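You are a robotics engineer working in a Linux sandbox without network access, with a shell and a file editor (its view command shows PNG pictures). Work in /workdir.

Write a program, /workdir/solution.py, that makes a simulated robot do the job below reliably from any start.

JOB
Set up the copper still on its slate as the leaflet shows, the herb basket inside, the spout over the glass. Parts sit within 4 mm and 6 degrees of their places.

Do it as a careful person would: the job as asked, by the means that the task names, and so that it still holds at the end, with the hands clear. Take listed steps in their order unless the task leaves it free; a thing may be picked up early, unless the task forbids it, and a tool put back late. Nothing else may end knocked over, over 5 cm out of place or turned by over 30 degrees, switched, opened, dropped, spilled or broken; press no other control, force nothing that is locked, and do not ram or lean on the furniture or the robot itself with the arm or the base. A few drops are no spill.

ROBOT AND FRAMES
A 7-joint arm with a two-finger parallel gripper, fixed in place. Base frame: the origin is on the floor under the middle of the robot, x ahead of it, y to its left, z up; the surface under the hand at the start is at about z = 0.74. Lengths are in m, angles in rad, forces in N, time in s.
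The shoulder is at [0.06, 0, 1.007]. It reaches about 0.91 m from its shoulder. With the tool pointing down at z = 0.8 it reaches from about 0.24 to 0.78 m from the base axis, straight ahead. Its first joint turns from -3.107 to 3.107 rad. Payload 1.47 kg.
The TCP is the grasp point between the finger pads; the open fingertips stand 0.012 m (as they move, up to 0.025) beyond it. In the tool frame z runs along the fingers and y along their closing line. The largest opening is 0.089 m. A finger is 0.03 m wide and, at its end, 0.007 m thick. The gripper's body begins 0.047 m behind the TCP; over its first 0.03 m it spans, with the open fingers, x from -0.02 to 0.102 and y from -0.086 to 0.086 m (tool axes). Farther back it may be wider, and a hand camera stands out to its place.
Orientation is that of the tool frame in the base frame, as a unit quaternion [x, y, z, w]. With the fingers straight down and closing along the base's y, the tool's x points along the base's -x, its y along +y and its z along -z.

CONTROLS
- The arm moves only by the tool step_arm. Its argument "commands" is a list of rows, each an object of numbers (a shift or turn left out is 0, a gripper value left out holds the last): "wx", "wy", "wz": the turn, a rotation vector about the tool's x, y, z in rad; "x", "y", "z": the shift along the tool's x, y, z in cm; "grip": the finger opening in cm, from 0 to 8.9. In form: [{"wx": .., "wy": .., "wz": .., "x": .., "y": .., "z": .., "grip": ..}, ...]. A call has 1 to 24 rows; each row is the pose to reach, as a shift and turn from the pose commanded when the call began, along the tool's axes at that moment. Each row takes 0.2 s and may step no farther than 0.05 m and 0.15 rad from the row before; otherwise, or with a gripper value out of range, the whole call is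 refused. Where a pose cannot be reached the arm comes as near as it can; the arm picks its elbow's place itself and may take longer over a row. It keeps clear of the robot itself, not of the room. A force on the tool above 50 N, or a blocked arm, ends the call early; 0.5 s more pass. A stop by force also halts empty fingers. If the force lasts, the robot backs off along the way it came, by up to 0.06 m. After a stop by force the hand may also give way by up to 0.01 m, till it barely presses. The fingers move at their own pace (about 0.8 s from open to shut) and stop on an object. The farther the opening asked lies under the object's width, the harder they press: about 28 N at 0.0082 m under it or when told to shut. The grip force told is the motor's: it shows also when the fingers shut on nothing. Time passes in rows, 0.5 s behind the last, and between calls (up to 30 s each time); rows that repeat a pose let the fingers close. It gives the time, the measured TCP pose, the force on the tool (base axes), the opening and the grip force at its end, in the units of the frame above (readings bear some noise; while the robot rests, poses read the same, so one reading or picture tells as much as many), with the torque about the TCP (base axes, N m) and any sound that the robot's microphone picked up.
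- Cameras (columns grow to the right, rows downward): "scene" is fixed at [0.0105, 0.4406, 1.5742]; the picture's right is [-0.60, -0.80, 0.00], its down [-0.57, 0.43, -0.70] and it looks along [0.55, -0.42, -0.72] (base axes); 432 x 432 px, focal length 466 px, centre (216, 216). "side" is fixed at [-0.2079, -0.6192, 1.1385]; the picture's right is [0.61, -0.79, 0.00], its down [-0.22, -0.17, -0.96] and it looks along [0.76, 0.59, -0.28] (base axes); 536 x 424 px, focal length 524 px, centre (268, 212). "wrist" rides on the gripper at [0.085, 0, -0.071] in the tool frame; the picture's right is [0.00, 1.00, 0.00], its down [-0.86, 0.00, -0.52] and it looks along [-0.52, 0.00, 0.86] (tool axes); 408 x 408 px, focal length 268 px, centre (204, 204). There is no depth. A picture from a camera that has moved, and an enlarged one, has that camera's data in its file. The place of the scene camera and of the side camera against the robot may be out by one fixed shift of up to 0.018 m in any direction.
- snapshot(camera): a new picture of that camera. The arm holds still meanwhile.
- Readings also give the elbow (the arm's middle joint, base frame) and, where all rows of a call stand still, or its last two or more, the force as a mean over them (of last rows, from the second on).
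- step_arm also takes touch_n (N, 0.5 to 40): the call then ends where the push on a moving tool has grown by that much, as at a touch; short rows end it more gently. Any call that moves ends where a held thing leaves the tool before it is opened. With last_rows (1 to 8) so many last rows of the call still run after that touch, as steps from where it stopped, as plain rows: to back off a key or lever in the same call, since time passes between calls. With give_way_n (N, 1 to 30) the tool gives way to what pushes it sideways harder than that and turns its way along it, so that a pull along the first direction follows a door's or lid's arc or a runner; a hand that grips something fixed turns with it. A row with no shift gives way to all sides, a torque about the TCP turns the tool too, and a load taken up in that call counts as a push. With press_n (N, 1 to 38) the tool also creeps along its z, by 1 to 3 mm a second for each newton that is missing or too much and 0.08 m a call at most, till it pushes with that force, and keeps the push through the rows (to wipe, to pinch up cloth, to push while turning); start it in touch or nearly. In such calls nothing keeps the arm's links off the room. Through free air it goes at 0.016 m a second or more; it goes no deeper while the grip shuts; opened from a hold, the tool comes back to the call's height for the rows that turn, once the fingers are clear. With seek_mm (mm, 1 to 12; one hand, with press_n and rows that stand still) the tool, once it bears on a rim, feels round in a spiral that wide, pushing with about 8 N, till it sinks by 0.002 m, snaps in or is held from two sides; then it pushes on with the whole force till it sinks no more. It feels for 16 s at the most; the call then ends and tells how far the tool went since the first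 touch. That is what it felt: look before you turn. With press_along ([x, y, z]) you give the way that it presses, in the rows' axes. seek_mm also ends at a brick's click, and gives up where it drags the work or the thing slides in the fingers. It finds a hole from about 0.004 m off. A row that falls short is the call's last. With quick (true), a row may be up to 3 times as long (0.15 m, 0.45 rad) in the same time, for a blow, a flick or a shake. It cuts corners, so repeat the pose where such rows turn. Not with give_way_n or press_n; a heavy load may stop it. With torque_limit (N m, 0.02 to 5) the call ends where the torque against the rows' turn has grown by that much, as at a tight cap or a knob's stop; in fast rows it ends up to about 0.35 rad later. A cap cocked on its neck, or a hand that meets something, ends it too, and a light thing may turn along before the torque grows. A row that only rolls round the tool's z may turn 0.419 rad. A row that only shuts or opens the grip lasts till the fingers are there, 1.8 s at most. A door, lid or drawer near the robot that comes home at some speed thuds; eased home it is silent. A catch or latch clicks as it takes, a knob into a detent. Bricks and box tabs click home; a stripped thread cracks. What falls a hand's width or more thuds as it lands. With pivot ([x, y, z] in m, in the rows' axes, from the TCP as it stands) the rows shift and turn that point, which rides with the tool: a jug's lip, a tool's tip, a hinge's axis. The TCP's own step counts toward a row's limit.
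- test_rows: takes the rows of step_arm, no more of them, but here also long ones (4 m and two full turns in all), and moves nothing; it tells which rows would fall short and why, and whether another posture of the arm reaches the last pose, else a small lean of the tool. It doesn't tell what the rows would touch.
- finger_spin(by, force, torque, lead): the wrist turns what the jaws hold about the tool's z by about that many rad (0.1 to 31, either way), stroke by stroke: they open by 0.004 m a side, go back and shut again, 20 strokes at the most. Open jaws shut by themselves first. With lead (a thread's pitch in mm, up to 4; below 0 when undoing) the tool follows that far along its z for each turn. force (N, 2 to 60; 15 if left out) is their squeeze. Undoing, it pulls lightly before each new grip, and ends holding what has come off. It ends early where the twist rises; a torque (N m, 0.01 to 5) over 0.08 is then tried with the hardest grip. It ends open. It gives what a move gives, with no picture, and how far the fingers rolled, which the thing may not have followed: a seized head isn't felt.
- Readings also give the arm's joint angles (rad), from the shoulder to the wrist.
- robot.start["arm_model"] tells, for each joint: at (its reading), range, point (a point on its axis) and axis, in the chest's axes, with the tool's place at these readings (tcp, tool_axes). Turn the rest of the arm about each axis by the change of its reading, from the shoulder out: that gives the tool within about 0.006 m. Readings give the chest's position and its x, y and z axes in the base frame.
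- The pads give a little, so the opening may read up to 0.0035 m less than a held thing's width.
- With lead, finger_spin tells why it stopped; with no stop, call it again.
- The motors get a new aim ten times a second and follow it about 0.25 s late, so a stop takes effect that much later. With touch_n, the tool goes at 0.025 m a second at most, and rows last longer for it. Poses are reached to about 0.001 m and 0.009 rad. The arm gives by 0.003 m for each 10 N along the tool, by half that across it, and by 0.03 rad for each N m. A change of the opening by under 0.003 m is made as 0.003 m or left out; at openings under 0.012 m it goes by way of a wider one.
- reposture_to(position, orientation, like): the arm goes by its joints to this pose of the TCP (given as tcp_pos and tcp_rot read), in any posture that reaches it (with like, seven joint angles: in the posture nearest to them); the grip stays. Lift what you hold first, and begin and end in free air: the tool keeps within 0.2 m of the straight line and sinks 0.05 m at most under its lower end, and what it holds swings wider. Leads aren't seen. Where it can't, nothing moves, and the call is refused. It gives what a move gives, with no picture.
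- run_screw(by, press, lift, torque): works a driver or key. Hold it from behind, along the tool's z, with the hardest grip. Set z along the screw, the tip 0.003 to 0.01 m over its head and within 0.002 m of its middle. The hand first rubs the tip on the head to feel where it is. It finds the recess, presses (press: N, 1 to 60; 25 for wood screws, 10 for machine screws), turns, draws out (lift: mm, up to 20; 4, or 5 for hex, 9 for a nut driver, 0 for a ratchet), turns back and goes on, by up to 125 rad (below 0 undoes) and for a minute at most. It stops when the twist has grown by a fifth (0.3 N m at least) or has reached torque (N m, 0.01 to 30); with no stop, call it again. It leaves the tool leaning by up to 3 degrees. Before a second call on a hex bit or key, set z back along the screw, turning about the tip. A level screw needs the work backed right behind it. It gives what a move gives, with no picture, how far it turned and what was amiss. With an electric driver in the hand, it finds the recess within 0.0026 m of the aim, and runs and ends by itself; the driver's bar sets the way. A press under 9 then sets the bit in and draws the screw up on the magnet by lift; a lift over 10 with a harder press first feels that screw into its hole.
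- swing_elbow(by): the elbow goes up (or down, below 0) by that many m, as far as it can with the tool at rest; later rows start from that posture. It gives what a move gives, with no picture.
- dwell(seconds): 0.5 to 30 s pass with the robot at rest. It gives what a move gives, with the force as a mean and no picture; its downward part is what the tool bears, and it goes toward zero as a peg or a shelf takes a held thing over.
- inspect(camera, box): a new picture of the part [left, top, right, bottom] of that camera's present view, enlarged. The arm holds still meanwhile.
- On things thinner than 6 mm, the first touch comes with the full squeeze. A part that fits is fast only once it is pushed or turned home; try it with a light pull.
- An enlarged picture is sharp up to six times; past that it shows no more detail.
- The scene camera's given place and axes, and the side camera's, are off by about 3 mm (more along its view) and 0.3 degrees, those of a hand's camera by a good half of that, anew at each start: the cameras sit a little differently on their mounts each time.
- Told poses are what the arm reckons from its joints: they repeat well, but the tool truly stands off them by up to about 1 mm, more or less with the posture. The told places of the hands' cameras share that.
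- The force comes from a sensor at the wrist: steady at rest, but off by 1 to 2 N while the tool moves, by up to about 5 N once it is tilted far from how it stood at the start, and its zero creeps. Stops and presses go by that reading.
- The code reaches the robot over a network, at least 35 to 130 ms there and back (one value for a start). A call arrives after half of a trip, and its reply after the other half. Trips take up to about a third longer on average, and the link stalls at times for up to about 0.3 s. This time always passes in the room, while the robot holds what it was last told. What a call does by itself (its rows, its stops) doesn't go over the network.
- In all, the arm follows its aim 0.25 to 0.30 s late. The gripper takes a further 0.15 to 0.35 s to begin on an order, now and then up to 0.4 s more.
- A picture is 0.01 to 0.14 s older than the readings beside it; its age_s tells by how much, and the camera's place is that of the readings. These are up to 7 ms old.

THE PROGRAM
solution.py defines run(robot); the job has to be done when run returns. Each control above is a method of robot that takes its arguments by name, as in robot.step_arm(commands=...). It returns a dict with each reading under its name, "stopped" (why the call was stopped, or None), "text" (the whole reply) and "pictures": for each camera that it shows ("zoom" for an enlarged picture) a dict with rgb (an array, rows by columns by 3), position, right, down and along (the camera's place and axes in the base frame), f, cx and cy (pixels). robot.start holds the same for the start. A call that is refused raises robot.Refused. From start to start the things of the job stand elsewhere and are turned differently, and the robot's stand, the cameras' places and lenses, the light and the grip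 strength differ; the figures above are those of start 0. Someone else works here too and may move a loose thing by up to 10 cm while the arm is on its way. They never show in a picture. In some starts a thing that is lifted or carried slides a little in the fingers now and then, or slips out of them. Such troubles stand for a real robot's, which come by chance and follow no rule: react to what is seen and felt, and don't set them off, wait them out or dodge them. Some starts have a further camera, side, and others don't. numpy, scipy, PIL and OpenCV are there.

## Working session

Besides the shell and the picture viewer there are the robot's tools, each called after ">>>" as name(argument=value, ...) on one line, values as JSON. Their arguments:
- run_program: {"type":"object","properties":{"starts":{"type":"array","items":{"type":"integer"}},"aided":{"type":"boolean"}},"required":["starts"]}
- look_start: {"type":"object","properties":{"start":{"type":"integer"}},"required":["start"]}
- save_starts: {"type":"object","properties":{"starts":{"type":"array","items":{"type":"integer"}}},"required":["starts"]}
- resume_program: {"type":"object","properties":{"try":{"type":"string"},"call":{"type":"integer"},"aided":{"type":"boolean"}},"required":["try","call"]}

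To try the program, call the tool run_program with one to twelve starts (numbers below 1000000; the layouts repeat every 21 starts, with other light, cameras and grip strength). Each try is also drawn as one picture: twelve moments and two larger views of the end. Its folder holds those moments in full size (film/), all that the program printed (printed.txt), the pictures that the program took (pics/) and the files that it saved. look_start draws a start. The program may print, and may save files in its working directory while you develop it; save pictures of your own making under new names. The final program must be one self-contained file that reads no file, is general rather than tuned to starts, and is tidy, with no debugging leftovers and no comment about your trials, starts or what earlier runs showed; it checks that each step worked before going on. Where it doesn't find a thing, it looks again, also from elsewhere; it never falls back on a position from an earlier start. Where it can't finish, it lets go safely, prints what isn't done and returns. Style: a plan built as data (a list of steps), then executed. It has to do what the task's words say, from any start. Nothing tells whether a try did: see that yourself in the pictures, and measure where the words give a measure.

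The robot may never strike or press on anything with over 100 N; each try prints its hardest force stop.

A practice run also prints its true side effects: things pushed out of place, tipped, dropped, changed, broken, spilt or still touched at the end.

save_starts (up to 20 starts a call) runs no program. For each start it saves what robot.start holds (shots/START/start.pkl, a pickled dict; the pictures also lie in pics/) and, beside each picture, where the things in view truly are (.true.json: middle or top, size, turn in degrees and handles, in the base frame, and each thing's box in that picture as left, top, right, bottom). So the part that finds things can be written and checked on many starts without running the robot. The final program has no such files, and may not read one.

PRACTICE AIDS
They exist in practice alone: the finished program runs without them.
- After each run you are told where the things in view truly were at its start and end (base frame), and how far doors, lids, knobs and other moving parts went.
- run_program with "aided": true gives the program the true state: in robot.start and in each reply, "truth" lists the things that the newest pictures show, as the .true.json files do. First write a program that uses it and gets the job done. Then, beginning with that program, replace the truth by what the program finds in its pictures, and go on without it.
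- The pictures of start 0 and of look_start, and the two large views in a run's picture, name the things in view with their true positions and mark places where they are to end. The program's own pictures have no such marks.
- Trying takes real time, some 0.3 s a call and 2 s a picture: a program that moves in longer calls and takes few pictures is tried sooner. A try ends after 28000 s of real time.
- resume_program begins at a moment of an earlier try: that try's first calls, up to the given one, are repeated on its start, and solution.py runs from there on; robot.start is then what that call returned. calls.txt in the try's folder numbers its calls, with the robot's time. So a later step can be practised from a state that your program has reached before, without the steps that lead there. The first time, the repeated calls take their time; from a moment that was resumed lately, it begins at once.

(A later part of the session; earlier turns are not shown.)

View /workdir/pics/m.png

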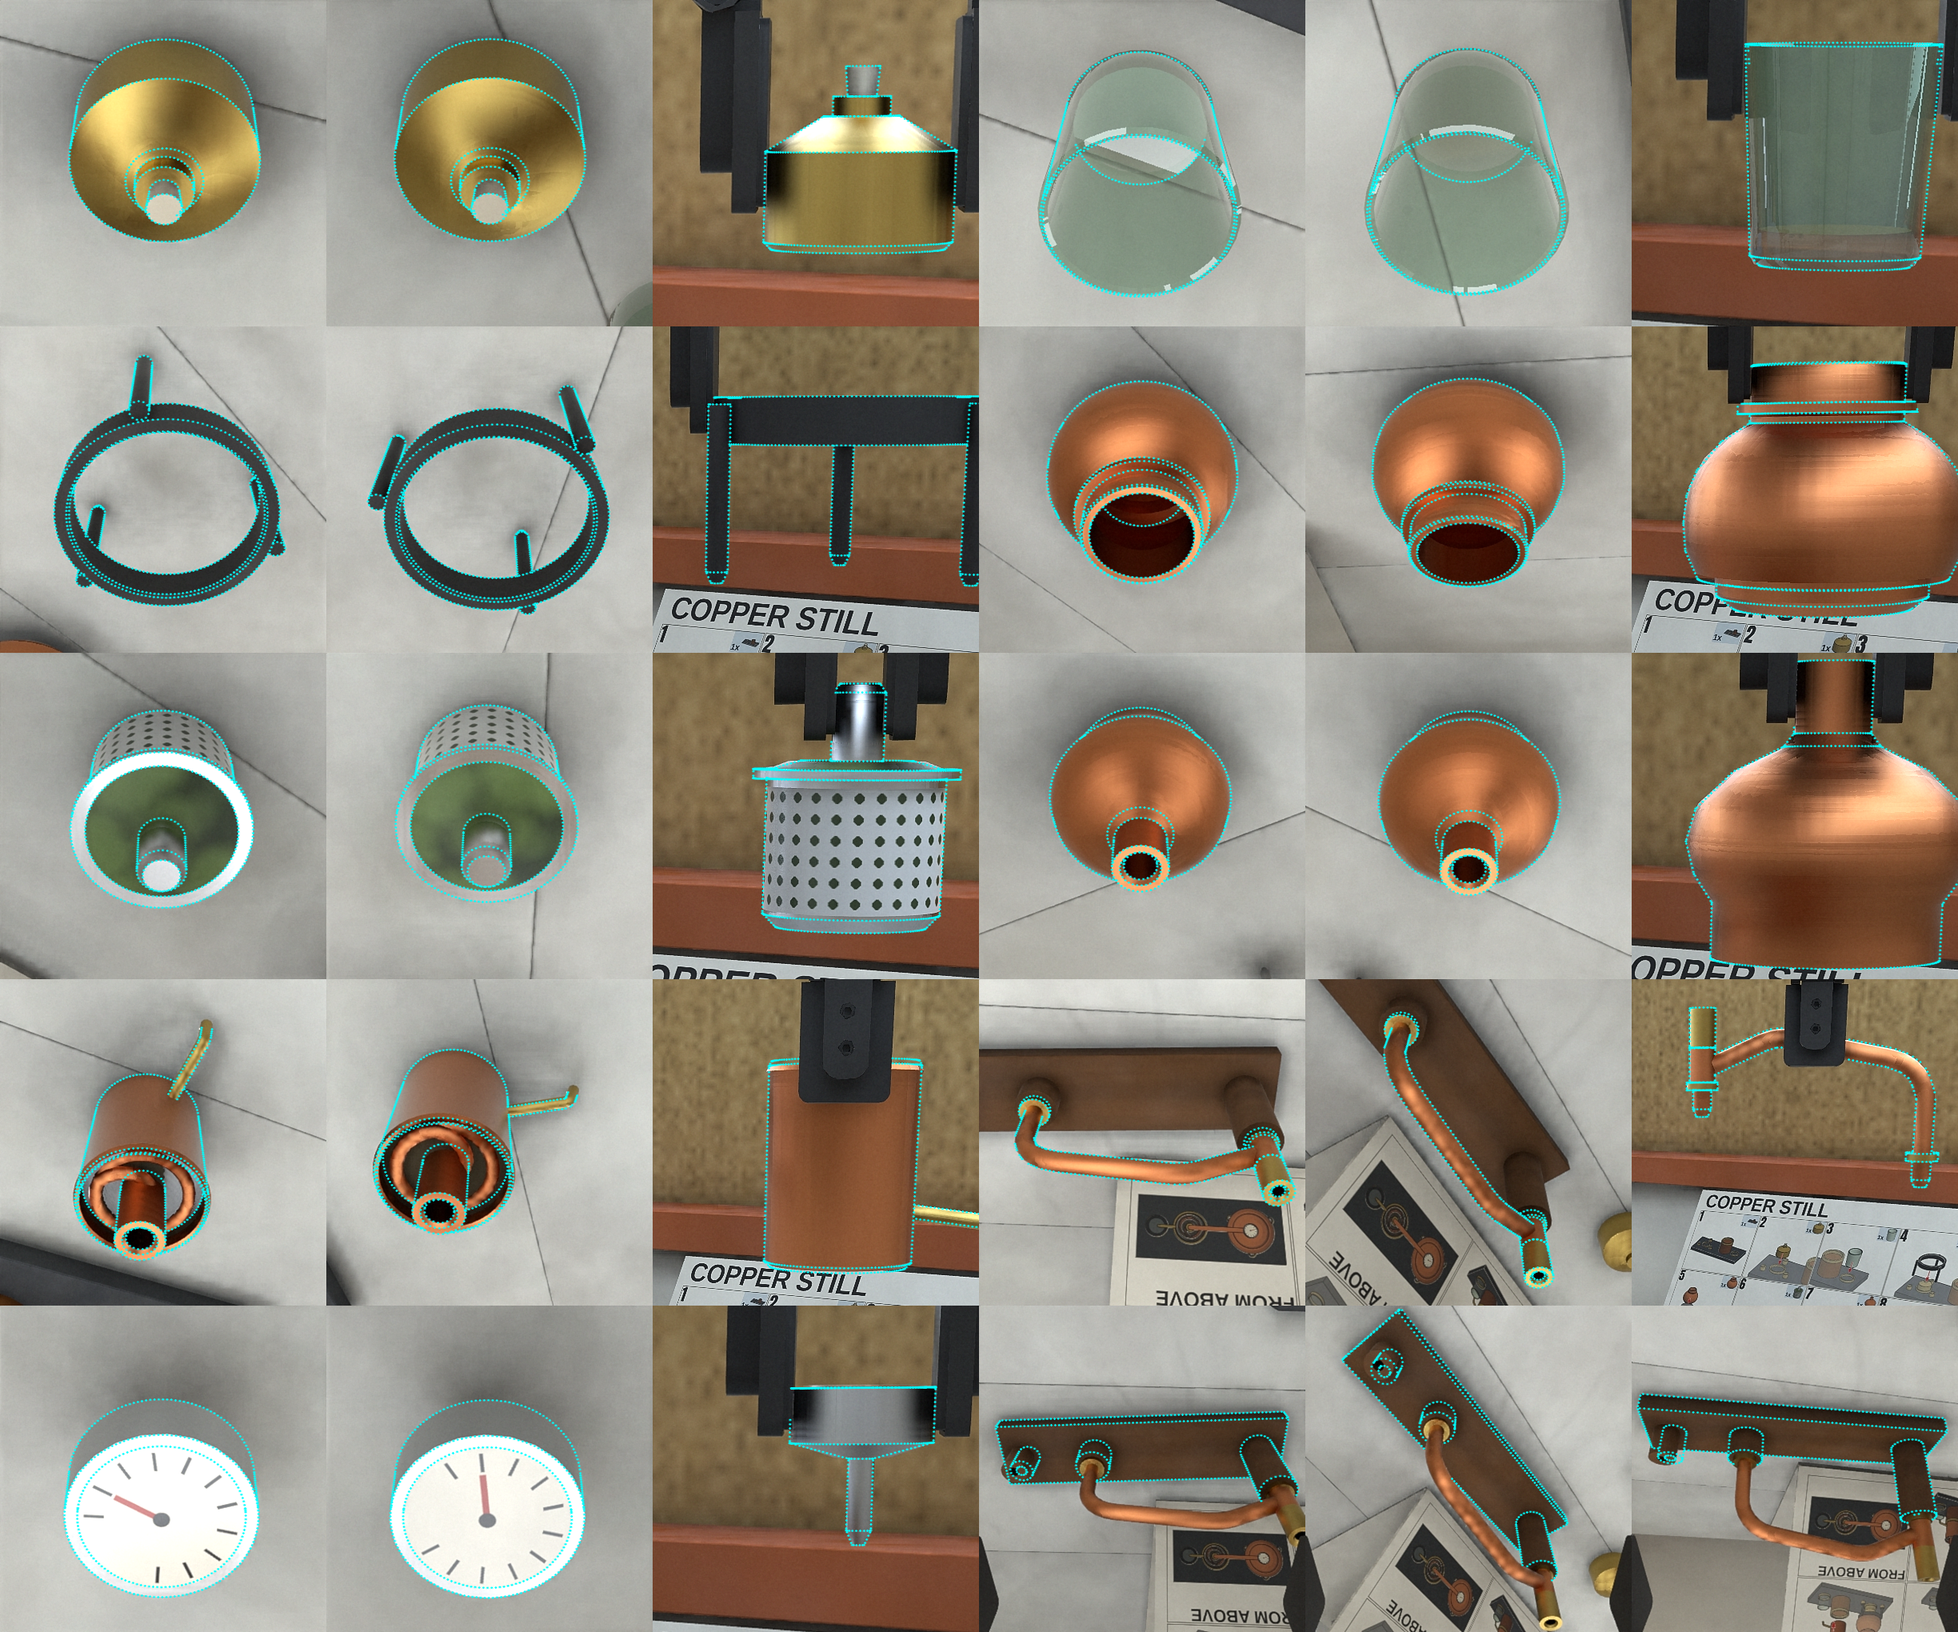

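```bash
cd /workdir; ls -la . dev runs; cat dev/m1_shapes.py
```

```text
.:
total 36
drwxr-xr-x  7 agent agent 4096 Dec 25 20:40 .
drwxr-xr-x 22 root  root  4096 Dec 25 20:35 ..
drwxr-xr-x  3 agent agent 4096 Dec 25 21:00 dev
-rw-r--r--  1 agent agent  780 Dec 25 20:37 lay.py
drwxr-xr-x  2 agent agent 4096 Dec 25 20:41 pics
drwxr-xr-x  8 agent agent 4096 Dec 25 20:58 runs
drwxr-xr-x 22 agent agent 4096 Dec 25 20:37 shots
-rw-r--r--  1 agent agent 2175 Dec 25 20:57 solution.py
drwxr-xr-x  3 agent agent 4096 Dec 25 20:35 start0

dev:
total 104
drwxr-xr-x 3 agent agent  4096 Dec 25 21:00 .
drwxr-xr-x 7 agent agent  4096 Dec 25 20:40 ..
-rw-r--r-- 1 agent agent  3798 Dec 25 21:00 G.json
drwxr-xr-x 2 agent agent  4096 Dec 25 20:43 __pycache__
-rw-r--r-- 1 agent agent  3405 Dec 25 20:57 ba.py
-rw-r--r-- 1 agent agent  2031 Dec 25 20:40 base0.py
-rw-r--r-- 1 agent agent   464 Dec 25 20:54 dbg.py
-rw-r--r-- 1 agent agent  5080 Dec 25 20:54 geo.py
-rw-r--r-- 1 agent agent   706 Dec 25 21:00 hand0.py
-rw-r--r-- 1 agent agent  1477 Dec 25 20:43 kin0.py
-rw-r--r-- 1 agent agent 10720 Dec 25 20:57 m1_shapes.py
-rw-r--r-- 1 agent agent    45 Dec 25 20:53 m2_models.py
-rw-r--r-- 1 agent agent  7152 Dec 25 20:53 m3_vision.py
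-rw-r--r-- 1 agent agent   726 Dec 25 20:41 mont.py
-rw-r--r-- 1 agent agent   278 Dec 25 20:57 mount0.pkl
-rw-r--r-- 1 agent agent  1305 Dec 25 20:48 rect.py
-rw-r--r-- 1 agent agent   753 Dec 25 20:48 t1.py
-rw-r--r-- 1 agent agent  1295 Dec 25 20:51 t2.py
-rw-r--r-- 1 agent agent   379 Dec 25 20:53 t3.py
-rw-r--r-- 1 agent agent  1067 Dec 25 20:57 t4.py
-rw-r--r-- 1 agent agent   530 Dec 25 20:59 t5.py
-rw-r--r-- 1 agent agent  3660 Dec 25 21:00 t6.py

runs:
total 32
drwxr-xr-x 8 agent agent 4096 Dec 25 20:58 .
drwxr-xr-x 7 agent agent 4096 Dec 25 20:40 ..
drwxr-xr-x 4 agent agent 4096 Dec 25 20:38 002_start0
drwxr-xr-x 4 agent agent 4096 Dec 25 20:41 003_start0
drwxr-xr-x 4 agent agent 4096 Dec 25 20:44 004_start0
drwxr-xr-x 4 agent agent 4096 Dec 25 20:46 005_start0
drwxr-xr-x 4 agent agent 4096 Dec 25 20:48 006_start0
drwxr-xr-x 4 agent agent 4096 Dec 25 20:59 007_start0
"""Sets up the copper still on its slate, in the order of the leaflet.

Every thing on the table is known as a solid model. The hand's camera finds the things by
matching these models, and measures each part and its seat again just before they meet.
Lengths are in metres, apart from the model tables, which are in millimetres.
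"""
import itertools
from dataclasses import dataclass, field

import cv2
import numpy as np
from scipy.spatial.transform import Rotation

MM = 1e-3
TABLE = 0.74
X, Y, Z = np.eye(3)


# ---------------------------------------------------------------- poses

def unit(v):
    return v / (np.linalg.norm(v, axis=-1, keepdims=True) + 1e-12)


def turn(vector):
    return cv2.Rodrigues(np.asarray(vector, float))[0]


def turn_vector(matrix):
    return Rotation.from_matrix(matrix).as_rotvec()


def wrapped(angle, period=2 * np.pi):
    return (angle + period / 2) % period - period / 2


def pose(position=(0, 0, 0), axes=np.eye(3)):
    T = np.eye(4)
    T[:3, :3], T[:3, 3] = axes, position
    return T


def inverse(T):
    return pose(-T[:3, :3].T @ T[:3, 3], T[:3, :3].T)


def carry(T, points):
    return points @ T[:3, :3].T + T[:3, 3]


def shifted(T, shift):
    return pose(T[:3, 3] + shift, T[:3, :3])


def nudged(T, twist, pivot):
    """T turned by twist[3:] about the pivot and shifted by twist[:3]."""
    R = turn(twist[3:])
    return pose(pivot + twist[:3] + R @ (T[:3, 3] - pivot), R @ T[:3, :3])


def heading(T):
    return np.arctan2(T[1, 0] - T[0, 1], T[0, 0] + T[1, 1])


def lean(T):
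    return np.arccos(np.clip(T[2, 2], -1, 1))


def upright(position, yaw=0.0):
    return pose(position, turn(Z * yaw))


def circle(count):
    angles = (np.arange(count) + 0.5) * 2 * np.pi / count
    return np.c_[np.cos(angles), np.sin(angles), np.zeros(count)]


def between(a, b, spacing):
    """Evenly spread points on the line from a to b."""
    count = max(1, round(np.linalg.norm(b - a) / spacing))
    return a + ((np.arange(count) + 0.5) / count)[:, None] * (b - a)


# ---------------------------------------------------------------- solids
# A solid gives its signed distance from points, its skin (points and normals)
# and the edges that an eye sees on it (points and directions).

class Turned:
    """A solid of revolution; its outline (r, z) runs out along the bottom, up, and back in."""
    CELL = 0.25 * MM
    RIM = 12 * MM

    def __init__(self, colour, outline, at=(0, 0)):
        self.colour = colour
        self.at = np.array([*at, 0]) * MM
        self.corners = np.array(outline, float) * MM
        self.ends = np.roll(self.corners, -1, axis=0)
        self.normals = unit(self.ends - self.corners)[:, ::-1] * [1, -1]
        self.on_axis = (self.corners[:, 0] == 0) & (self.ends[:, 0] == 0)
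        lengths = np.linalg.norm(self.ends - self.corners, axis=1)
        rounded = np.minimum(lengths, np.roll(lengths, 1)) > 4.5 * MM
        bends = (self.normals * np.roll(self.normals, 1, axis=0)).sum(1)
        self.sharp = bends < np.where(rounded, 0.7, 0.93)
        self.table = None

    def tabulate(self):
        self.low = np.array([0, self.corners[:, 1].min() - self.RIM])
        shape = ((self.corners.max(0) + self.RIM - self.low) / self.CELL).astype(int) + 1
        cells = np.indices(shape).transpose(1, 2, 0) * self.CELL + self.low
        gap, inside = np.full(shape, np.inf), np.zeros(shape, bool)
        for a, b in zip(self.corners[~self.on_axis], self.ends[~self.on_axis]):
            share = np.clip((cells - a) @ (b - a) / ((b - a) @ (b - a)), 0, 1)
            gap = np.minimum(gap, np.linalg.norm(cells - a - share[..., None] * (b - a), axis=-1))
            if a[1] != b[1]:
                r = a[0] + (cells[..., 1] - a[1]) * (b[0] - a[0]) / (b[1] - a[1])
                inside ^= ((a[1] > cells[..., 1]) != (b[1] > cells[..., 1])) & (cells[..., 0] < r)
        self.table = np.where(inside, -gap, gap)

    def distance(self, points):
        if self.table is None:
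            self.tabulate()
        i = np.hypot(points[..., 0] - self.at[0], points[..., 1] - self.at[1]) / self.CELL
        j = (points[..., 2] - self.low[1]) / self.CELL
        ii, jj = np.minimum(i, self.table.shape[0] - 1), np.clip(j, 0, self.table.shape[1] - 1)
        inner = self.table[(ii + 0.5).astype(int), (jj + 0.5).astype(int)]
        beyond = np.hypot(i - ii, j - jj) * self.CELL
        return np.where(beyond > 0, np.maximum(np.hypot(inner, beyond), beyond + self.RIM), inner)

    def skin(self, spacing):
        for a, b, n in zip(*(v[~self.on_axis] for v in (self.corners, self.ends, self.normals))):
            for r, z in between(a, b, spacing):
                ring = circle(max(4, round(2 * np.pi * r / spacing)))
                yield self.at + ring * r + Z * z, ring * n[0] + Z * n[1]

    def edges(self, eye, spacing):
        eye = eye - self.at
        for k, (r, z) in enumerate(self.corners):
            if r == 0:
                continue
            ring = circle(max(12, round(2 * np.pi * r / spacing)))
            sight = eye - (ring * r + Z * z)
            before, after = (((ring * n[0] + Z * n[1]) * sight).sum(1) > 0
                             for n in (self.normals[k - 1], self.normals[k]))
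            ring = ring[before | after if self.sharp[k] else before != after]
            yield self.at + ring * r + Z * z, np.cross(Z, ring)
        for a, b, n in zip(self.corners, self.ends, self.normals):
            cosine = (n[0] * a[0] + n[1] * (a[1] - eye[2])) / (n[0] * np.hypot(*eye[:2]) + 1e-12)
            if abs(cosine) < 1 and a[0] > 0:
                for side in (-1, 1):
                    angle = np.arctan2(eye[1], eye[0]) + side * np.arccos(cosine)
                    plane = np.array([[np.cos(angle), np.sin(angle), 0], Z])
                    points = between(a, b, spacing) @ plane
                    yield self.at + points, np.tile(unit(b - a) @ plane, (len(points), 1))


class Tube:
    """A round tube along a path of points (x, z) in the plane y = 0."""

    def __init__(self, colour, radius, path):
        self.colour, self.radius = colour, radius * MM
        points = np.insert(np.array(path, float), 1, 0, axis=1) * MM
        self.runs = list(zip(points, points[1:]))

    def distance(self, points):
        gap = np.inf
        for a, b in self.runs:
            share = np.clip((points - a) @ (b - a) / ((b - a) @ (b - a)), 0, 1)
            gap = np.minimum(gap, np.linalg.norm(points - a - share[..., None] * (b - a), axis=-1))
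        return gap - self.radius

    def skin(self, spacing):
        for a, b in self.runs:
            ring = circle(8)[:, :2] @ np.array([Y, np.cross(unit(b - a), Y)])
            for middle in between(a, b, spacing):
                yield middle + ring * self.radius, ring

    def edges(self, eye, spacing):
        for a, b in self.runs:
            middles = between(a, b, spacing)
            across = unit(np.cross(b - a, eye - middles)) * self.radius
            for side in (-1, 1):
                yield middles + side * across, np.tile(unit(b - a), (len(middles), 1))


class Block:
    """A box between two corners, in a frame of its own if one is given."""

    def __init__(self, colour, low, high, frame=np.eye(4)):
        self.colour = colour
        self.half = (np.array(high) - low) * MM / 2
        self.frame = frame @ pose((np.array(high) + low) * MM / 2)

    def distance(self, points):
        over = abs((points - self.frame[:3, 3]) @ self.frame[:3, :3]) - self.half
        return np.linalg.norm(np.maximum(over, 0), axis=-1) + np.minimum(over.max(-1), 0)

    def skin(self, spacing):
        for axis, side in itertools.product(range(3), (-1, 1)):
            spans = [np.linspace(-h, h, int(np.ceil(2 * h / spacing)) + 1) for h in self.half]
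            spans[axis] = [side * self.half[axis]]
            points = np.stack(np.meshgrid(*spans), -1).reshape(-1, 3)
            yield carry(self.frame, points), np.tile(side * self.frame[:3, axis], (len(points), 1))

    def edges(self, eye, spacing):
        eye = carry(inverse(self.frame), eye)
        for axis, sides in itertools.product(range(3), itertools.product((-1, 1), repeat=2)):
            signs = np.insert(sides, axis, 0)
            if (signs * eye > self.half).any():
                reach = np.eye(3)[axis] * self.half
                points = between(signs * self.half - reach, signs * self.half + reach, spacing)
                yield carry(self.frame, points), np.tile(self.frame[:3, axis], (len(points), 1))


class Shape:
    """A rigid thing made of solids. It looks the same after a turn by its period (0: any turn)."""

    def __init__(self, solids, period=0.0, spacing=3 * MM):
        self.solids, self.period = solids, period
        patches = [(p, n, [s.colour] * len(p)) for s in solids for p, n in s.skin(spacing)]
        points, normals, colours = (np.concatenate(column) for column in zip(*patches))
        outside = self.distance(points + normals * 0.4 * MM) > 0
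        self.points, self.normals, self.colours = points[outside], normals[outside], colours[outside]
        self.middle = (points.min(0) + points.max(0)) / 2
        if period < 2 * np.pi:
            self.middle[:2] = 0
        self.radius = np.linalg.norm(points - self.middle, axis=1).max()

    def distance(self, points):
        return np.min([solid.distance(points) for solid in self.solids], axis=0)

    def hides(self, points, eye):
        """Which of the points this shape hides from the eye (both in the shape's frame)."""
        rays = unit(eye - points)
        nearest = ((self.middle - points) * rays).sum(1)
        miss = np.linalg.norm(points + rays * nearest[:, None] - self.middle, axis=1)
        half = np.sqrt(np.maximum(self.radius ** 2 - miss ** 2, 0))
        reach = np.maximum(nearest - half, 0.8 * MM)
        end = np.minimum(nearest + half, np.linalg.norm(eye - points, axis=1))
        hidden, live = np.zeros(len(points), bool), np.flatnonzero(reach < end)
        while len(live):
            gap = self.distance(points[live] + rays[live] * reach[live, None])
            hidden[live] = gap < -0.25 * MM
            reach[live] += np.maximum(gap, 1.2 * MM)
            live = live[~hidden[live] & (reach[live] < end[live])]
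        return hidden

    def edges(self, eye, spacing):
        """Points and directions of the edges that show from the eye."""
        found = [edge for solid in self.solids for edge in solid.edges(eye, spacing)]
        points, directions = (np.concatenate(column) for column in zip(*found))
        shown = ~self.hides(points, eye)
        return points[shown], directions[shown]


# ---------------------------------------------------------------- the still and what stands by it
```

```bash
cd /workdir/dev; cat m3_vision.py; cat geo.py; cat G.json
```

```text
from m1_shapes import *
# ---------------------------------------------------------------- measuring in pictures

class View:
    """One picture with its camera, and the solids (shape, pose) that may stand in its way."""

    def __init__(self, picture, mount_error=np.eye(4), screens=()):
        self.rgb = np.asarray(picture['rgb'], np.float32)
        axes = np.array([picture[key] for key in ('right', 'down', 'along')]).T
        self.told = pose(picture['position'], Rotation.from_matrix(axes).as_matrix())
        self.camera = self.told @ mount_error
        self.f = picture['f']
        self.centre = np.array([picture['cx'], picture['cy']]) - 0.5
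        self.size = np.array(self.rgb.shape[1::-1])
        self.screens = list(screens)
        self.tone = cv2.GaussianBlur(np.log(self.rgb + 25), (0, 0), 0.7)
        self.fields = {}

    @property
    def eye(self):
        return self.camera[:3, 3]

    def project(self, points):
        local = (points - self.eye) @ self.camera[:3, :3]
        return self.centre + self.f * local[..., :2] / np.maximum(local[..., 2:], 1e-3)

    def scale(self, point):
        """Pixels to the metre at the point."""
        return self.f / max((point - self.eye) @ self.camera[:3, 2], 0.02)

    def shows(self, points, margin=4):
        pixels = self.project(points)
        shown = ((pixels > margin) & (pixels < self.size - 1 - margin)).all(1)
        for shape, T in self.screens:
            back = inverse(T)
            shown[shown] = ~shape.hides(carry(back, points[shown]), carry(back, self.eye))
        return shown

    def edges(self, shape, T, spacing):
        """The shape's edges in this picture: points, pixels and normals in the picture."""
        points, directions = shape.edges(carry(inverse(T), self.eye), spacing)
        points, directions = carry(T, points), directions @ T[:3, :3].T
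        shown = self.shows(points)
        points, directions = points[shown], directions[shown]
        pixels = self.project(points)
        along = unit(self.project(points + directions * 0.1 * MM) - pixels)
        return points, pixels, along[:, ::-1] * [1, -1]

    def edge_field(self, blur):
        blur = round(max(blur, 0.5) * 2) / 2
        if blur not in self.fields:
            self.fields[blur] = edge_field(self.tone, blur)
        return self.fields[blur]

    def edge_offsets(self, pixels, normals, reach):
        """For each pixel, how far along its normal the picture's edge lies, and how clear it is."""
        steps = np.arange(-reach - 1.5, reach + 1.6, 0.5)
        along = normals[:, ::-1] * [1, -1]
        line = pixels[:, None] + steps[None, :, None] * normals[:, None]
        tones = sum(sample(self.tone, line + k * along[:, None]) for k in (-2, -1, 0, 1, 2)) / 5
        slope, steps = np.linalg.norm(tones[:, 2:] - tones[:, :-2], axis=-1), steps[1:-1]
        left, middle, right = slope[:, :-2], slope[:, 1:-1], slope[:, 2:]
        clear = middle ** 2 / (middle ** 2 + EDGE_CONTRAST ** 2)
        merit = np.where((middle >= left) & (middle > right), clear, 0)
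        merit = merit * np.sqrt(middle) * np.exp(-0.5 * (steps[1:-1] / (0.5 * reach)) ** 2)
        best = np.arange(len(pixels)), merit.argmax(1)
        bend = np.maximum(2 * middle[best] - left[best] - right[best], 1e-6)
        offsets = steps[1:-1][best[1]] + np.clip(0.25 * (right[best] - left[best]) / bend, -0.5, 0.5)
        return offsets, np.where(merit[best] > 0, clear[best], 0)


EDGE_CONTRAST = 0.03


def sample(image, pixels):
    pixels = pixels.astype(np.float32)
    return cv2.remap(image, pixels[..., 0], pixels[..., 1], cv2.INTER_LINEAR)


def edge_field(tone, blur):
    """Edge strength (0 to 1) times the cosine and the sine of twice the edge's direction."""
    gx, gy = (cv2.Sobel(tone, cv2.CV_32F, *order, scale=1 / 8) for order in ((1, 0), (0, 1)))
    xx, yy, xy = (gx * gx).sum(-1), (gy * gy).sum(-1), (gx * gy).sum(-1)
    both = np.dstack([xx - yy, 2 * xy]) / (xx + yy + EDGE_CONTRAST ** 2)[..., None]
    both = cv2.GaussianBlur(both, (0, 0), blur) * np.hypot(1, blur / 1.2)
    return both / np.hypot(1, np.linalg.norm(both, axis=-1, keepdims=True)).astype(np.float32)


def doubled(normals):
    return np.c_[normals[:, 0] ** 2 - normals[:, 1] ** 2, 2 * normals[:, 0] * normals[:, 1]]


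def twist_grid(*ranges):
    """All sums of the given twists: each range is (twist, how many times either way)."""
    counts = np.array(list(itertools.product(*(range(-n, n + 1) for _, n in ranges))), float)
    return counts @ np.array([twist for twist, _ in ranges])


def search(shape, T, views, twists, grain):
    """The twist of T about the shape's middle that lays its edges best on those of the views."""
    pivot = carry(T, shape.middle)
    turns = Rotation.from_rotvec(twists[:, 3:]).as_matrix()
    total, count = np.zeros(len(twists)), 1e-9
    for view in views:
        points, _, normals = view.edges(shape, T, shape.radius / 10)
        if len(points):
            moved = (points - pivot) @ turns.transpose(0, 2, 1) + pivot + twists[:, None, :3]
            seen = sample(view.edge_field(0.6 * grain * view.scale(pivot)), view.project(moved))
            total += (seen * doubled(normals)).sum((1, 2))
            count += len(points)
    return nudged(T, twists[total.argmax()], pivot), total.max() / count


def edge_terms(view, shape, T, pivot, reach):
    """Linear terms of the fit: rows by twist about the pivot, misses (both in metres), weights."""
    scale = view.scale(pivot)
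    points, pixels, normals = view.edges(shape, T, np.clip(8 / scale, 1 * MM, 6 * MM))
    if not len(points):
        return np.zeros((0, 6)), np.zeros(0), np.zeros(0)
    reach = max(reach * scale, 2.0)
    offsets, clear = view.edge_offsets(pixels, normals, reach)
    moves = [view.project(points + axis * 1e-5) - pixels for axis in (X, Y, Z)]
    pull = np.stack([(move * normals).sum(1) for move in moves], 1) / (1e-5 * scale)
    weights = clear * np.maximum(1 - (offsets / reach) ** 2, 0) ** 2
    return np.c_[pull, np.cross(points - pivot, pull)], offsets / scale, weights


EDGE_NOISE = 0.6 * MM
REACHES = np.array([2.0, 1.3, 0.8, 0.5, 0.5]) * MM


def refine(shape, T, views, freedom, pivot=None):
    """Fits T to the edges. freedom lists twists, each as large as that error is likely.

    Gives the pose and the share of the model's edges that the pictures confirm."""
    pivot = carry(T, shape.middle) if pivot is None else pivot
    amounts, fitted = np.zeros(len(freedom)), T
    for reach in REACHES:
        terms = [edge_terms(view, shape, fitted, pivot, reach) for view in views]
        rows, misses, weights = (np.concatenate(column) for column in zip(*terms))
        if len(weights) < 15:
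            return T, 0.0
        rows = rows @ freedom.T / EDGE_NOISE
        amounts += np.linalg.solve(rows.T * weights @ rows + np.eye(len(freedom)),
                                   rows.T * weights @ misses / EDGE_NOISE - amounts)
        fitted = nudged(T, amounts @ freedom, pivot)
    return fitted, weights.mean()


def shift_by(vector):
    return np.r_[vector, 0, 0, 0]


def turn_by(vector):
    return np.r_[0, 0, 0, vector]
from m1_shapes import *
G=dict(
 sl_t=13., ring_x=-80., ring_o=24.6, ring_m=22.2, ring_i=21., ring_h=6., ring_c=1.3,
 leg_R=46., sock_o=7.5, sock_m=5.5, sock_i=3.8, sock_h=11., sock_c=2.,
 st_x=40., st_o=34., st_m=31., st_i=29., st_top=77., st_c=2., st_band=69., st_floor=66.,
 gl_x=105., gl_o=23., gl_m=20.5, gl_i=19., gl_h=6., gl_c=1.3, sl_a=145., sl_b=65.,
 b_r=20., b_sh=20., b_cr=8., b_cz=27.5, b_nr=6., b_nz=31.5, b_wr=3.6, b_top=37.5,
 g_r0=18., g_r1=20., g_h=44., g_i1=18.3, g_i0=16.3, g_f=6.,
 t_o=42., t_m=38.5, t_i=36.8, t_lo=41., t_hi=56., t_c=2., t_R=46., t_r=3.3, t_top=54.,
 B_foot=36., B_step=9., B1=43.5, B2=46., B3=47., B4=46., B5=42.5, B6=35., B_nz=60., B_n=25., B_fl=28.5, B_f0=63., B_f1=66., B_top=78., B_m=24.5, B_i=22., B_c=1.,
 k_r=21., k_f0=34., k_f1=36., k_fr=24., k_in=20.3, k_hz=38., k_kr=6., k_top=55., k_tr=4.5,
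 d_s=29.3, d_sz=15., d1=33.5, d2=36., d3=34.5, d4=26., d5=13., d_nz=55., d_n=9.5, d_top=72., d_m=7.2, d_i=5.5, d_c=2.,
 p_r=28., p_top=75., p_lip=28.8, p_lm=27.5, p_i=26., p_w=62., p_n=9.5, p_ntop=95., p_m=7.2, p_ni=5.5, p_c=2., p_sr=2.5, p_z0=21., p_z1=17.5, p_x1=58., p_x2=62.5,
 n_L=120., n_r=5., n_cr=8.5, n_c0=14., n_c1=18., n_dz=37., n_tr=7., n_top=93., n_m=4.5, n_i=3.2, n_za=63.5, n_zb=76.3,n_zc=77.6,n_zd=77.4, n_ze=67.6, n_zf=64.8,n_xg=117.5, n_br=73.,
 m_r=15., m_lo=21., m_top=32., m_i=13.2, m_sr=2.7, m_cz=17.5,
 h_x0=-20., h_x1=190., h_w=25., h_t=12., h_r=11., h_a=67., h_b=30., h_cx=170., h_c=32., h_cr=8.,
)
def models(g):
  from types import SimpleNamespace
  g=SimpleNamespace(**g); t=g.sl_t
  def ring(o,m,i,h,c,at,z0=t,col='brass'): return Turned(col,[(i,z0),(o,z0),(o,z0+h),(m,z0+h),(i,z0+h-c)],at)
  legs=np.array([(np.cos(a),np.sin(a)) for a in np.radians([90,210,330])])
  M={}
  M['slate']=lambda:Shape([Block('slate',(-g.sl_a,-g.sl_b,0),(g.sl_a,g.sl_b,t)),
    ring(g.ring_o,g.ring_m,g.ring_i,g.ring_h,g.ring_c,(g.ring_x,0)),ring(g.gl_o,g.gl_m,g.gl_i,g.gl_h,g.gl_c,(g.gl_x,0)),
    *[ring(g.sock_o,g.sock_m,g.sock_i,g.sock_h,g.sock_c,l*g.leg_R+(g.ring_x,0)) for l in legs],
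    Turned('copper',[(0,t),(g.st_o,t),(g.st_o,g.st_band),(g.st_i,g.st_band),(g.st_i,g.st_floor),(0,g.st_floor)],(g.st_x,0)),
    ring(g.st_o,g.st_m,g.st_i,g.st_top-g.st_band,g.st_c,(g.st_x,0),g.st_band)],2*np.pi,5*MM)
  M['burner']=lambda:Shape([Turned('brass',[(0,0),(g.b_r-1.5,0),(g.b_r,1.5),(g.b_r,g.b_sh),(g.b_cr,g.b_cz),(g.b_nr,g.b_cz),(g.b_nr,g.b_nz),(0,g.b_nz)]),Turned('white',[(0,g.b_nz),(3,g.b_nz),(g.b_wr,g.b_top),(0,g.b_top)])])
  M['glass']=lambda:Shape([Turned('glass',[(0,0),(g.g_r0-2,0),(g.g_r0,2),(g.g_r1,g.g_h),(g.g_i1,g.g_h),(g.g_i0,g.g_f),(0,g.g_f)])])
  M['trivet']=lambda:Shape([ring(g.t_o,g.t_m,g.t_i,g.t_hi-g.t_lo,g.t_c,(0,0),g.t_lo,'iron'),*[Turned('iron',[(0,0),(1.8,0),(g.t_r,3.5),(g.t_r,g.t_top),(0,g.t_top)],l*g.t_R) for l in legs]],2*np.pi/3)
  M['boiler']=lambda:Shape([Turned('copper',[(0,0),(30,0),(g.B_foot,4),(g.B_foot,g.B_step),(g.B1,g.B_step+1),(g.B2,19),(g.B3,28),(g.B4,37),(g.B5,45),(g.B6,54),(g.B_n,g.B_nz),(g.B_n,g.B_f0),(g.B_fl,g.B_f0),(g.B_fl,g.B_f1),(g.B_n,g.B_f1),(g.B_n,g.B_top-g.B_c),(g.B_m,g.B_top),(g.B_i,g.B_top),(g.B_i,40),(0,40)])])
  M['basket']=lambda:Shape([Turned('steel',[(0,0),(g.k_r-3,0),(g.k_r,3),(g.k_r,g.k_f0),(g.k_fr,g.k_f0),(g.k_fr,g.k_f1),(0,g.k_f1)]),Turned('herb',[(0,g.k_f1),(g.k_in,g.k_f1),(13,g.k_hz),(0,g.k_hz)]),Turned('steel',[(0,g.k_hz),(g.k_kr,g.k_hz),(g.k_kr,g.k_top-2),(g.k_tr,g.k_top),(0,g.k_top)])])
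  M['dome']=lambda:Shape([Turned('copper',[(0,20),(26,20),(26,0),(g.d_s,0),(g.d_s,g.d_sz),(g.d1,21),(g.d2,29),(g.d3,37),(g.d4,46),(g.d5,52),(g.d_n,g.d_nz),(g.d_n,g.d_top),(g.d_m,g.d_top),(g.d_i,g.d_top-g.d_c),(g.d_i,50),(0,50)])])
  M['pot']=lambda:Shape([Turned('copper',[(0,0),(g.p_r-2,0),(g.p_r,2),(g.p_r,g.p_top-3),(g.p_lip,g.p_top-1.7),(g.p_lm,g.p_top),(g.p_i,g.p_top),(g.p_i,g.p_w),(g.p_n,g.p_w),(g.p_n,g.p_ntop),(g.p_m,g.p_ntop),(g.p_ni,g.p_ntop-g.p_c),(g.p_ni,70),(0,70)]),Tube('brass',g.p_sr,[(27,g.p_z0),(g.p_x1,g.p_z1),(g.p_x1+2,g.p_z1-2.5),(g.p_x2,6.5)])],2*np.pi)
  def spig(z,at): return [Turned('copper',[(0,z),(3.2,z),(g.n_r,z+4),(g.n_r,z+g.n_c0),(0,z+g.n_c0)],at),Turned('brass',[(0,z+g.n_c0),(g.n_cr,z+g.n_c0),(g.n_cr,z+g.n_c1),(0,z+g.n_c1)],at)]
  M['pipe']=lambda:Shape([*spig(0,(g.n_L,0)),*spig(g.n_dz,(0,0)),Turned('copper',[(0,g.n_dz+g.n_c1),(g.n_tr,g.n_dz+g.n_c1),(g.n_tr,g.n_br),(0,g.n_br)]),Turned('brass',[(g.n_i,g.n_br),(g.n_tr,g.n_br),(g.n_tr,g.n_top),(g.n_m,g.n_top),(g.n_i,g.n_top-1.5)]),
     Tube('copper',g.n_r,[(4,g.n_za),(33,g.n_zb),(39,g.n_zc),(46,g.n_zd),(100,g.n_ze),(108,g.n_zf),(114,60.3),(g.n_xg,55),(g.n_L,47),(g.n_L,18)])],2*np.pi)
  M['thermometer']=lambda:Shape([Turned('steel',[(0,0),(1.3,0),(g.m_sr,3),(g.m_sr,g.m_cz),(g.m_r,g.m_lo),(g.m_r,g.m_top),(0,g.m_top)]),Turned('white',[(0,g.m_top-1),(g.m_i,g.m_top-1),(g.m_i,g.m_top),(0,g.m_top)])])
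  def post(x,r,h,i): return Turned('wood',[(i,g.h_t),(r,g.h_t),(r,h),(i,h)],(x,0))
  M['holder']=lambda:Shape([Block('wood',(g.h_x0,-g.h_w,0),(g.h_x1,g.h_w,g.h_t)),post(0,g.h_r,g.h_a,6),post(g.n_L,g.h_r,g.h_b,6),post(g.h_cx,g.h_cr,g.h_c,3.5)],2*np.pi,5*MM)
  return M
{"sl_t": 18, "ring_x": -80, "ring_o": 24.44524112098283, "ring_m": 21.768227698141853, "ring_i": 20.682047934009706, "ring_h": 6.081582762543635, "ring_c": 1.7168051572479706, "leg_R": 45.48988485470171, "sock_o": 7.987860247893671, "sock_m": 5.519700276923225, "sock_i": 3.9602665419141987, "sock_h": 11.092333589845223, "sock_c": 1.8366291651040583, "st_x": 40, "st_o": 33.97455324934339, "st_m": 30.16975822586174, "st_i": 28.684245442205555, "st_top": 76.83926026284787, "st_c": 1.6595556029417033, "st_band": 67.94085414651039, "st_floor": 65.56513485602343, "gl_x": 105.97555223899066, "gl_o": 22.462534729659687, "gl_m": 19.801341946852155, "gl_i": 18.663397247412263, "gl_h": 5.935908418594369, "gl_c": 1.4508858716230937, "sl_a": 143.90283798417667, "sl_b": 64.24931564826046, "b_r": 19.849930078137746, "b_sh": 20.030968049711273, "b_cr": 7.897643953722224, "b_cz": 27.082984679007843, "b_nr": 5.98385332244168, "b_nz": 31.046350539315103, "b_wr": 3.5448643884810154, "b_top": 37.05906252845891, "g_r0": 17.85229377044481, "g_r1": 20.15229135372515, "g_h": 44.825633538360655, "g_i1": 19.653712045176235, "g_i0": 16.036635731278672, "g_f": 6.338196358345713, "t_o": 42.28342493832211, "t_m": 37.760163314657774, "t_i": 36.914309484201524, "t_lo": 42.140652956076586, "t_hi": 56.035178704599986, "t_c": 1.1211141933191249, "t_R": 45.43167654657489, "t_r": 3.4040361421583594, "t_top": 53.952961934883085, "B_foot": 35.292632833471274, "B_step": 8.895810835929538, "B1": 41.72869544421307, "B2": 45.83881389389944, "B3": 46.505936799639336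, "B4": 45.47943648910747, "B5": 42.10735038200528, "B6": 34.2639239227302, "B_nz": 59.82368372462722, "B_n": 24.962694110594907, "B_fl": 28.936826814129635, "B_f0": 62.76885325750899, "B_f1": 65.8636478782739, "B_top": 77.82236511083141, "B_m": 24.24642098705644, "B_i": 21.272677138162607, "B_c": 0.3741464781119856, "k_r": 20.626537238324367, "k_f0": 33.77483876000941, "k_f1": 35.800489159713, "k_fr": 23.721794124083964, "k_in": 19.89618317478235, "k_hz": 37.710571533706776, "k_kr": 6.027570632713478, "k_top": 54.73199440369641, "k_tr": 4.535746993008898, "d_s": 28.892191600911715, "d_sz": 13.925158352788163, "d1": 33.5339321333722, "d2": 35.736140810408244, "d3": 33.48507130055795, "d4": 24.349168163392665, "d5": 11.988345639328248, "d_nz": 55.082423424931044, "d_n": 9.503283934454831, "d_top": 72.02019458539647, "d_m": 6.839921845321472, "d_i": 5.582378285584661, "d_c": 1.735074197664111, "p_r": 27.847992240677158, "p_top": 74.82463175893835, "p_lip": 27.964866431579587, "p_lm": 27.010098195991567, "p_i": 26.38446427267923, "p_w": 61.990453803413175, "p_n": 9.69985046150474, "p_ntop": 95.08017485898806, "p_m": 6.783353502475302, "p_ni": 5.451092842169079, "p_c": 1.5418626883330475, "p_sr": 2.4705652501750945, "p_z0": 20.90735880243337, "p_z1": 17.135629977637237, "p_x1": 56.77872951367178, "p_x2": 61.37326923964749, "n_L": 120.0, "n_r": 4.9388202880518435, "n_cr": 8.452000328865665, "n_c0": 13.99359560419947, "n_c1": 18.09879436339013, "n_dz": 37.08281275676603, "n_tr": 6.962536146211715, "n_top": 93.18932127050938, "n_m": 4.287172803212152, "n_i": 3.0179980815664678, "n_za": 63.34303464620606, "n_zb": 76.11376502057342, "n_zc": 77.79460948967179, "n_zd": 77.97098143342036, "n_ze": 67.34869955012287, "n_zf": 64.44346135452761, "n_xg": 117.10532381258766, "n_br": 73.16008670957301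, "m_r": 14.944096801913783, "m_lo": 20.977983955714475, "m_top": 32.083545003981676, "m_i": 12.975589169289758, "m_sr": 2.5844867418433415, "m_cz": 17.734530215054136, "h_x0": -19.66126527263463, "h_x1": 189.82359181150753, "h_w": 24.65450826583597, "h_t": 11.465896472214059, "h_r": 11.799166024084272, "h_a": 66.86842203395503, "h_b": 29.638517839494444, "h_cx": 169.92417856052415, "h_c": 32.80956809473442, "h_cr": 7.921982000701089}
```

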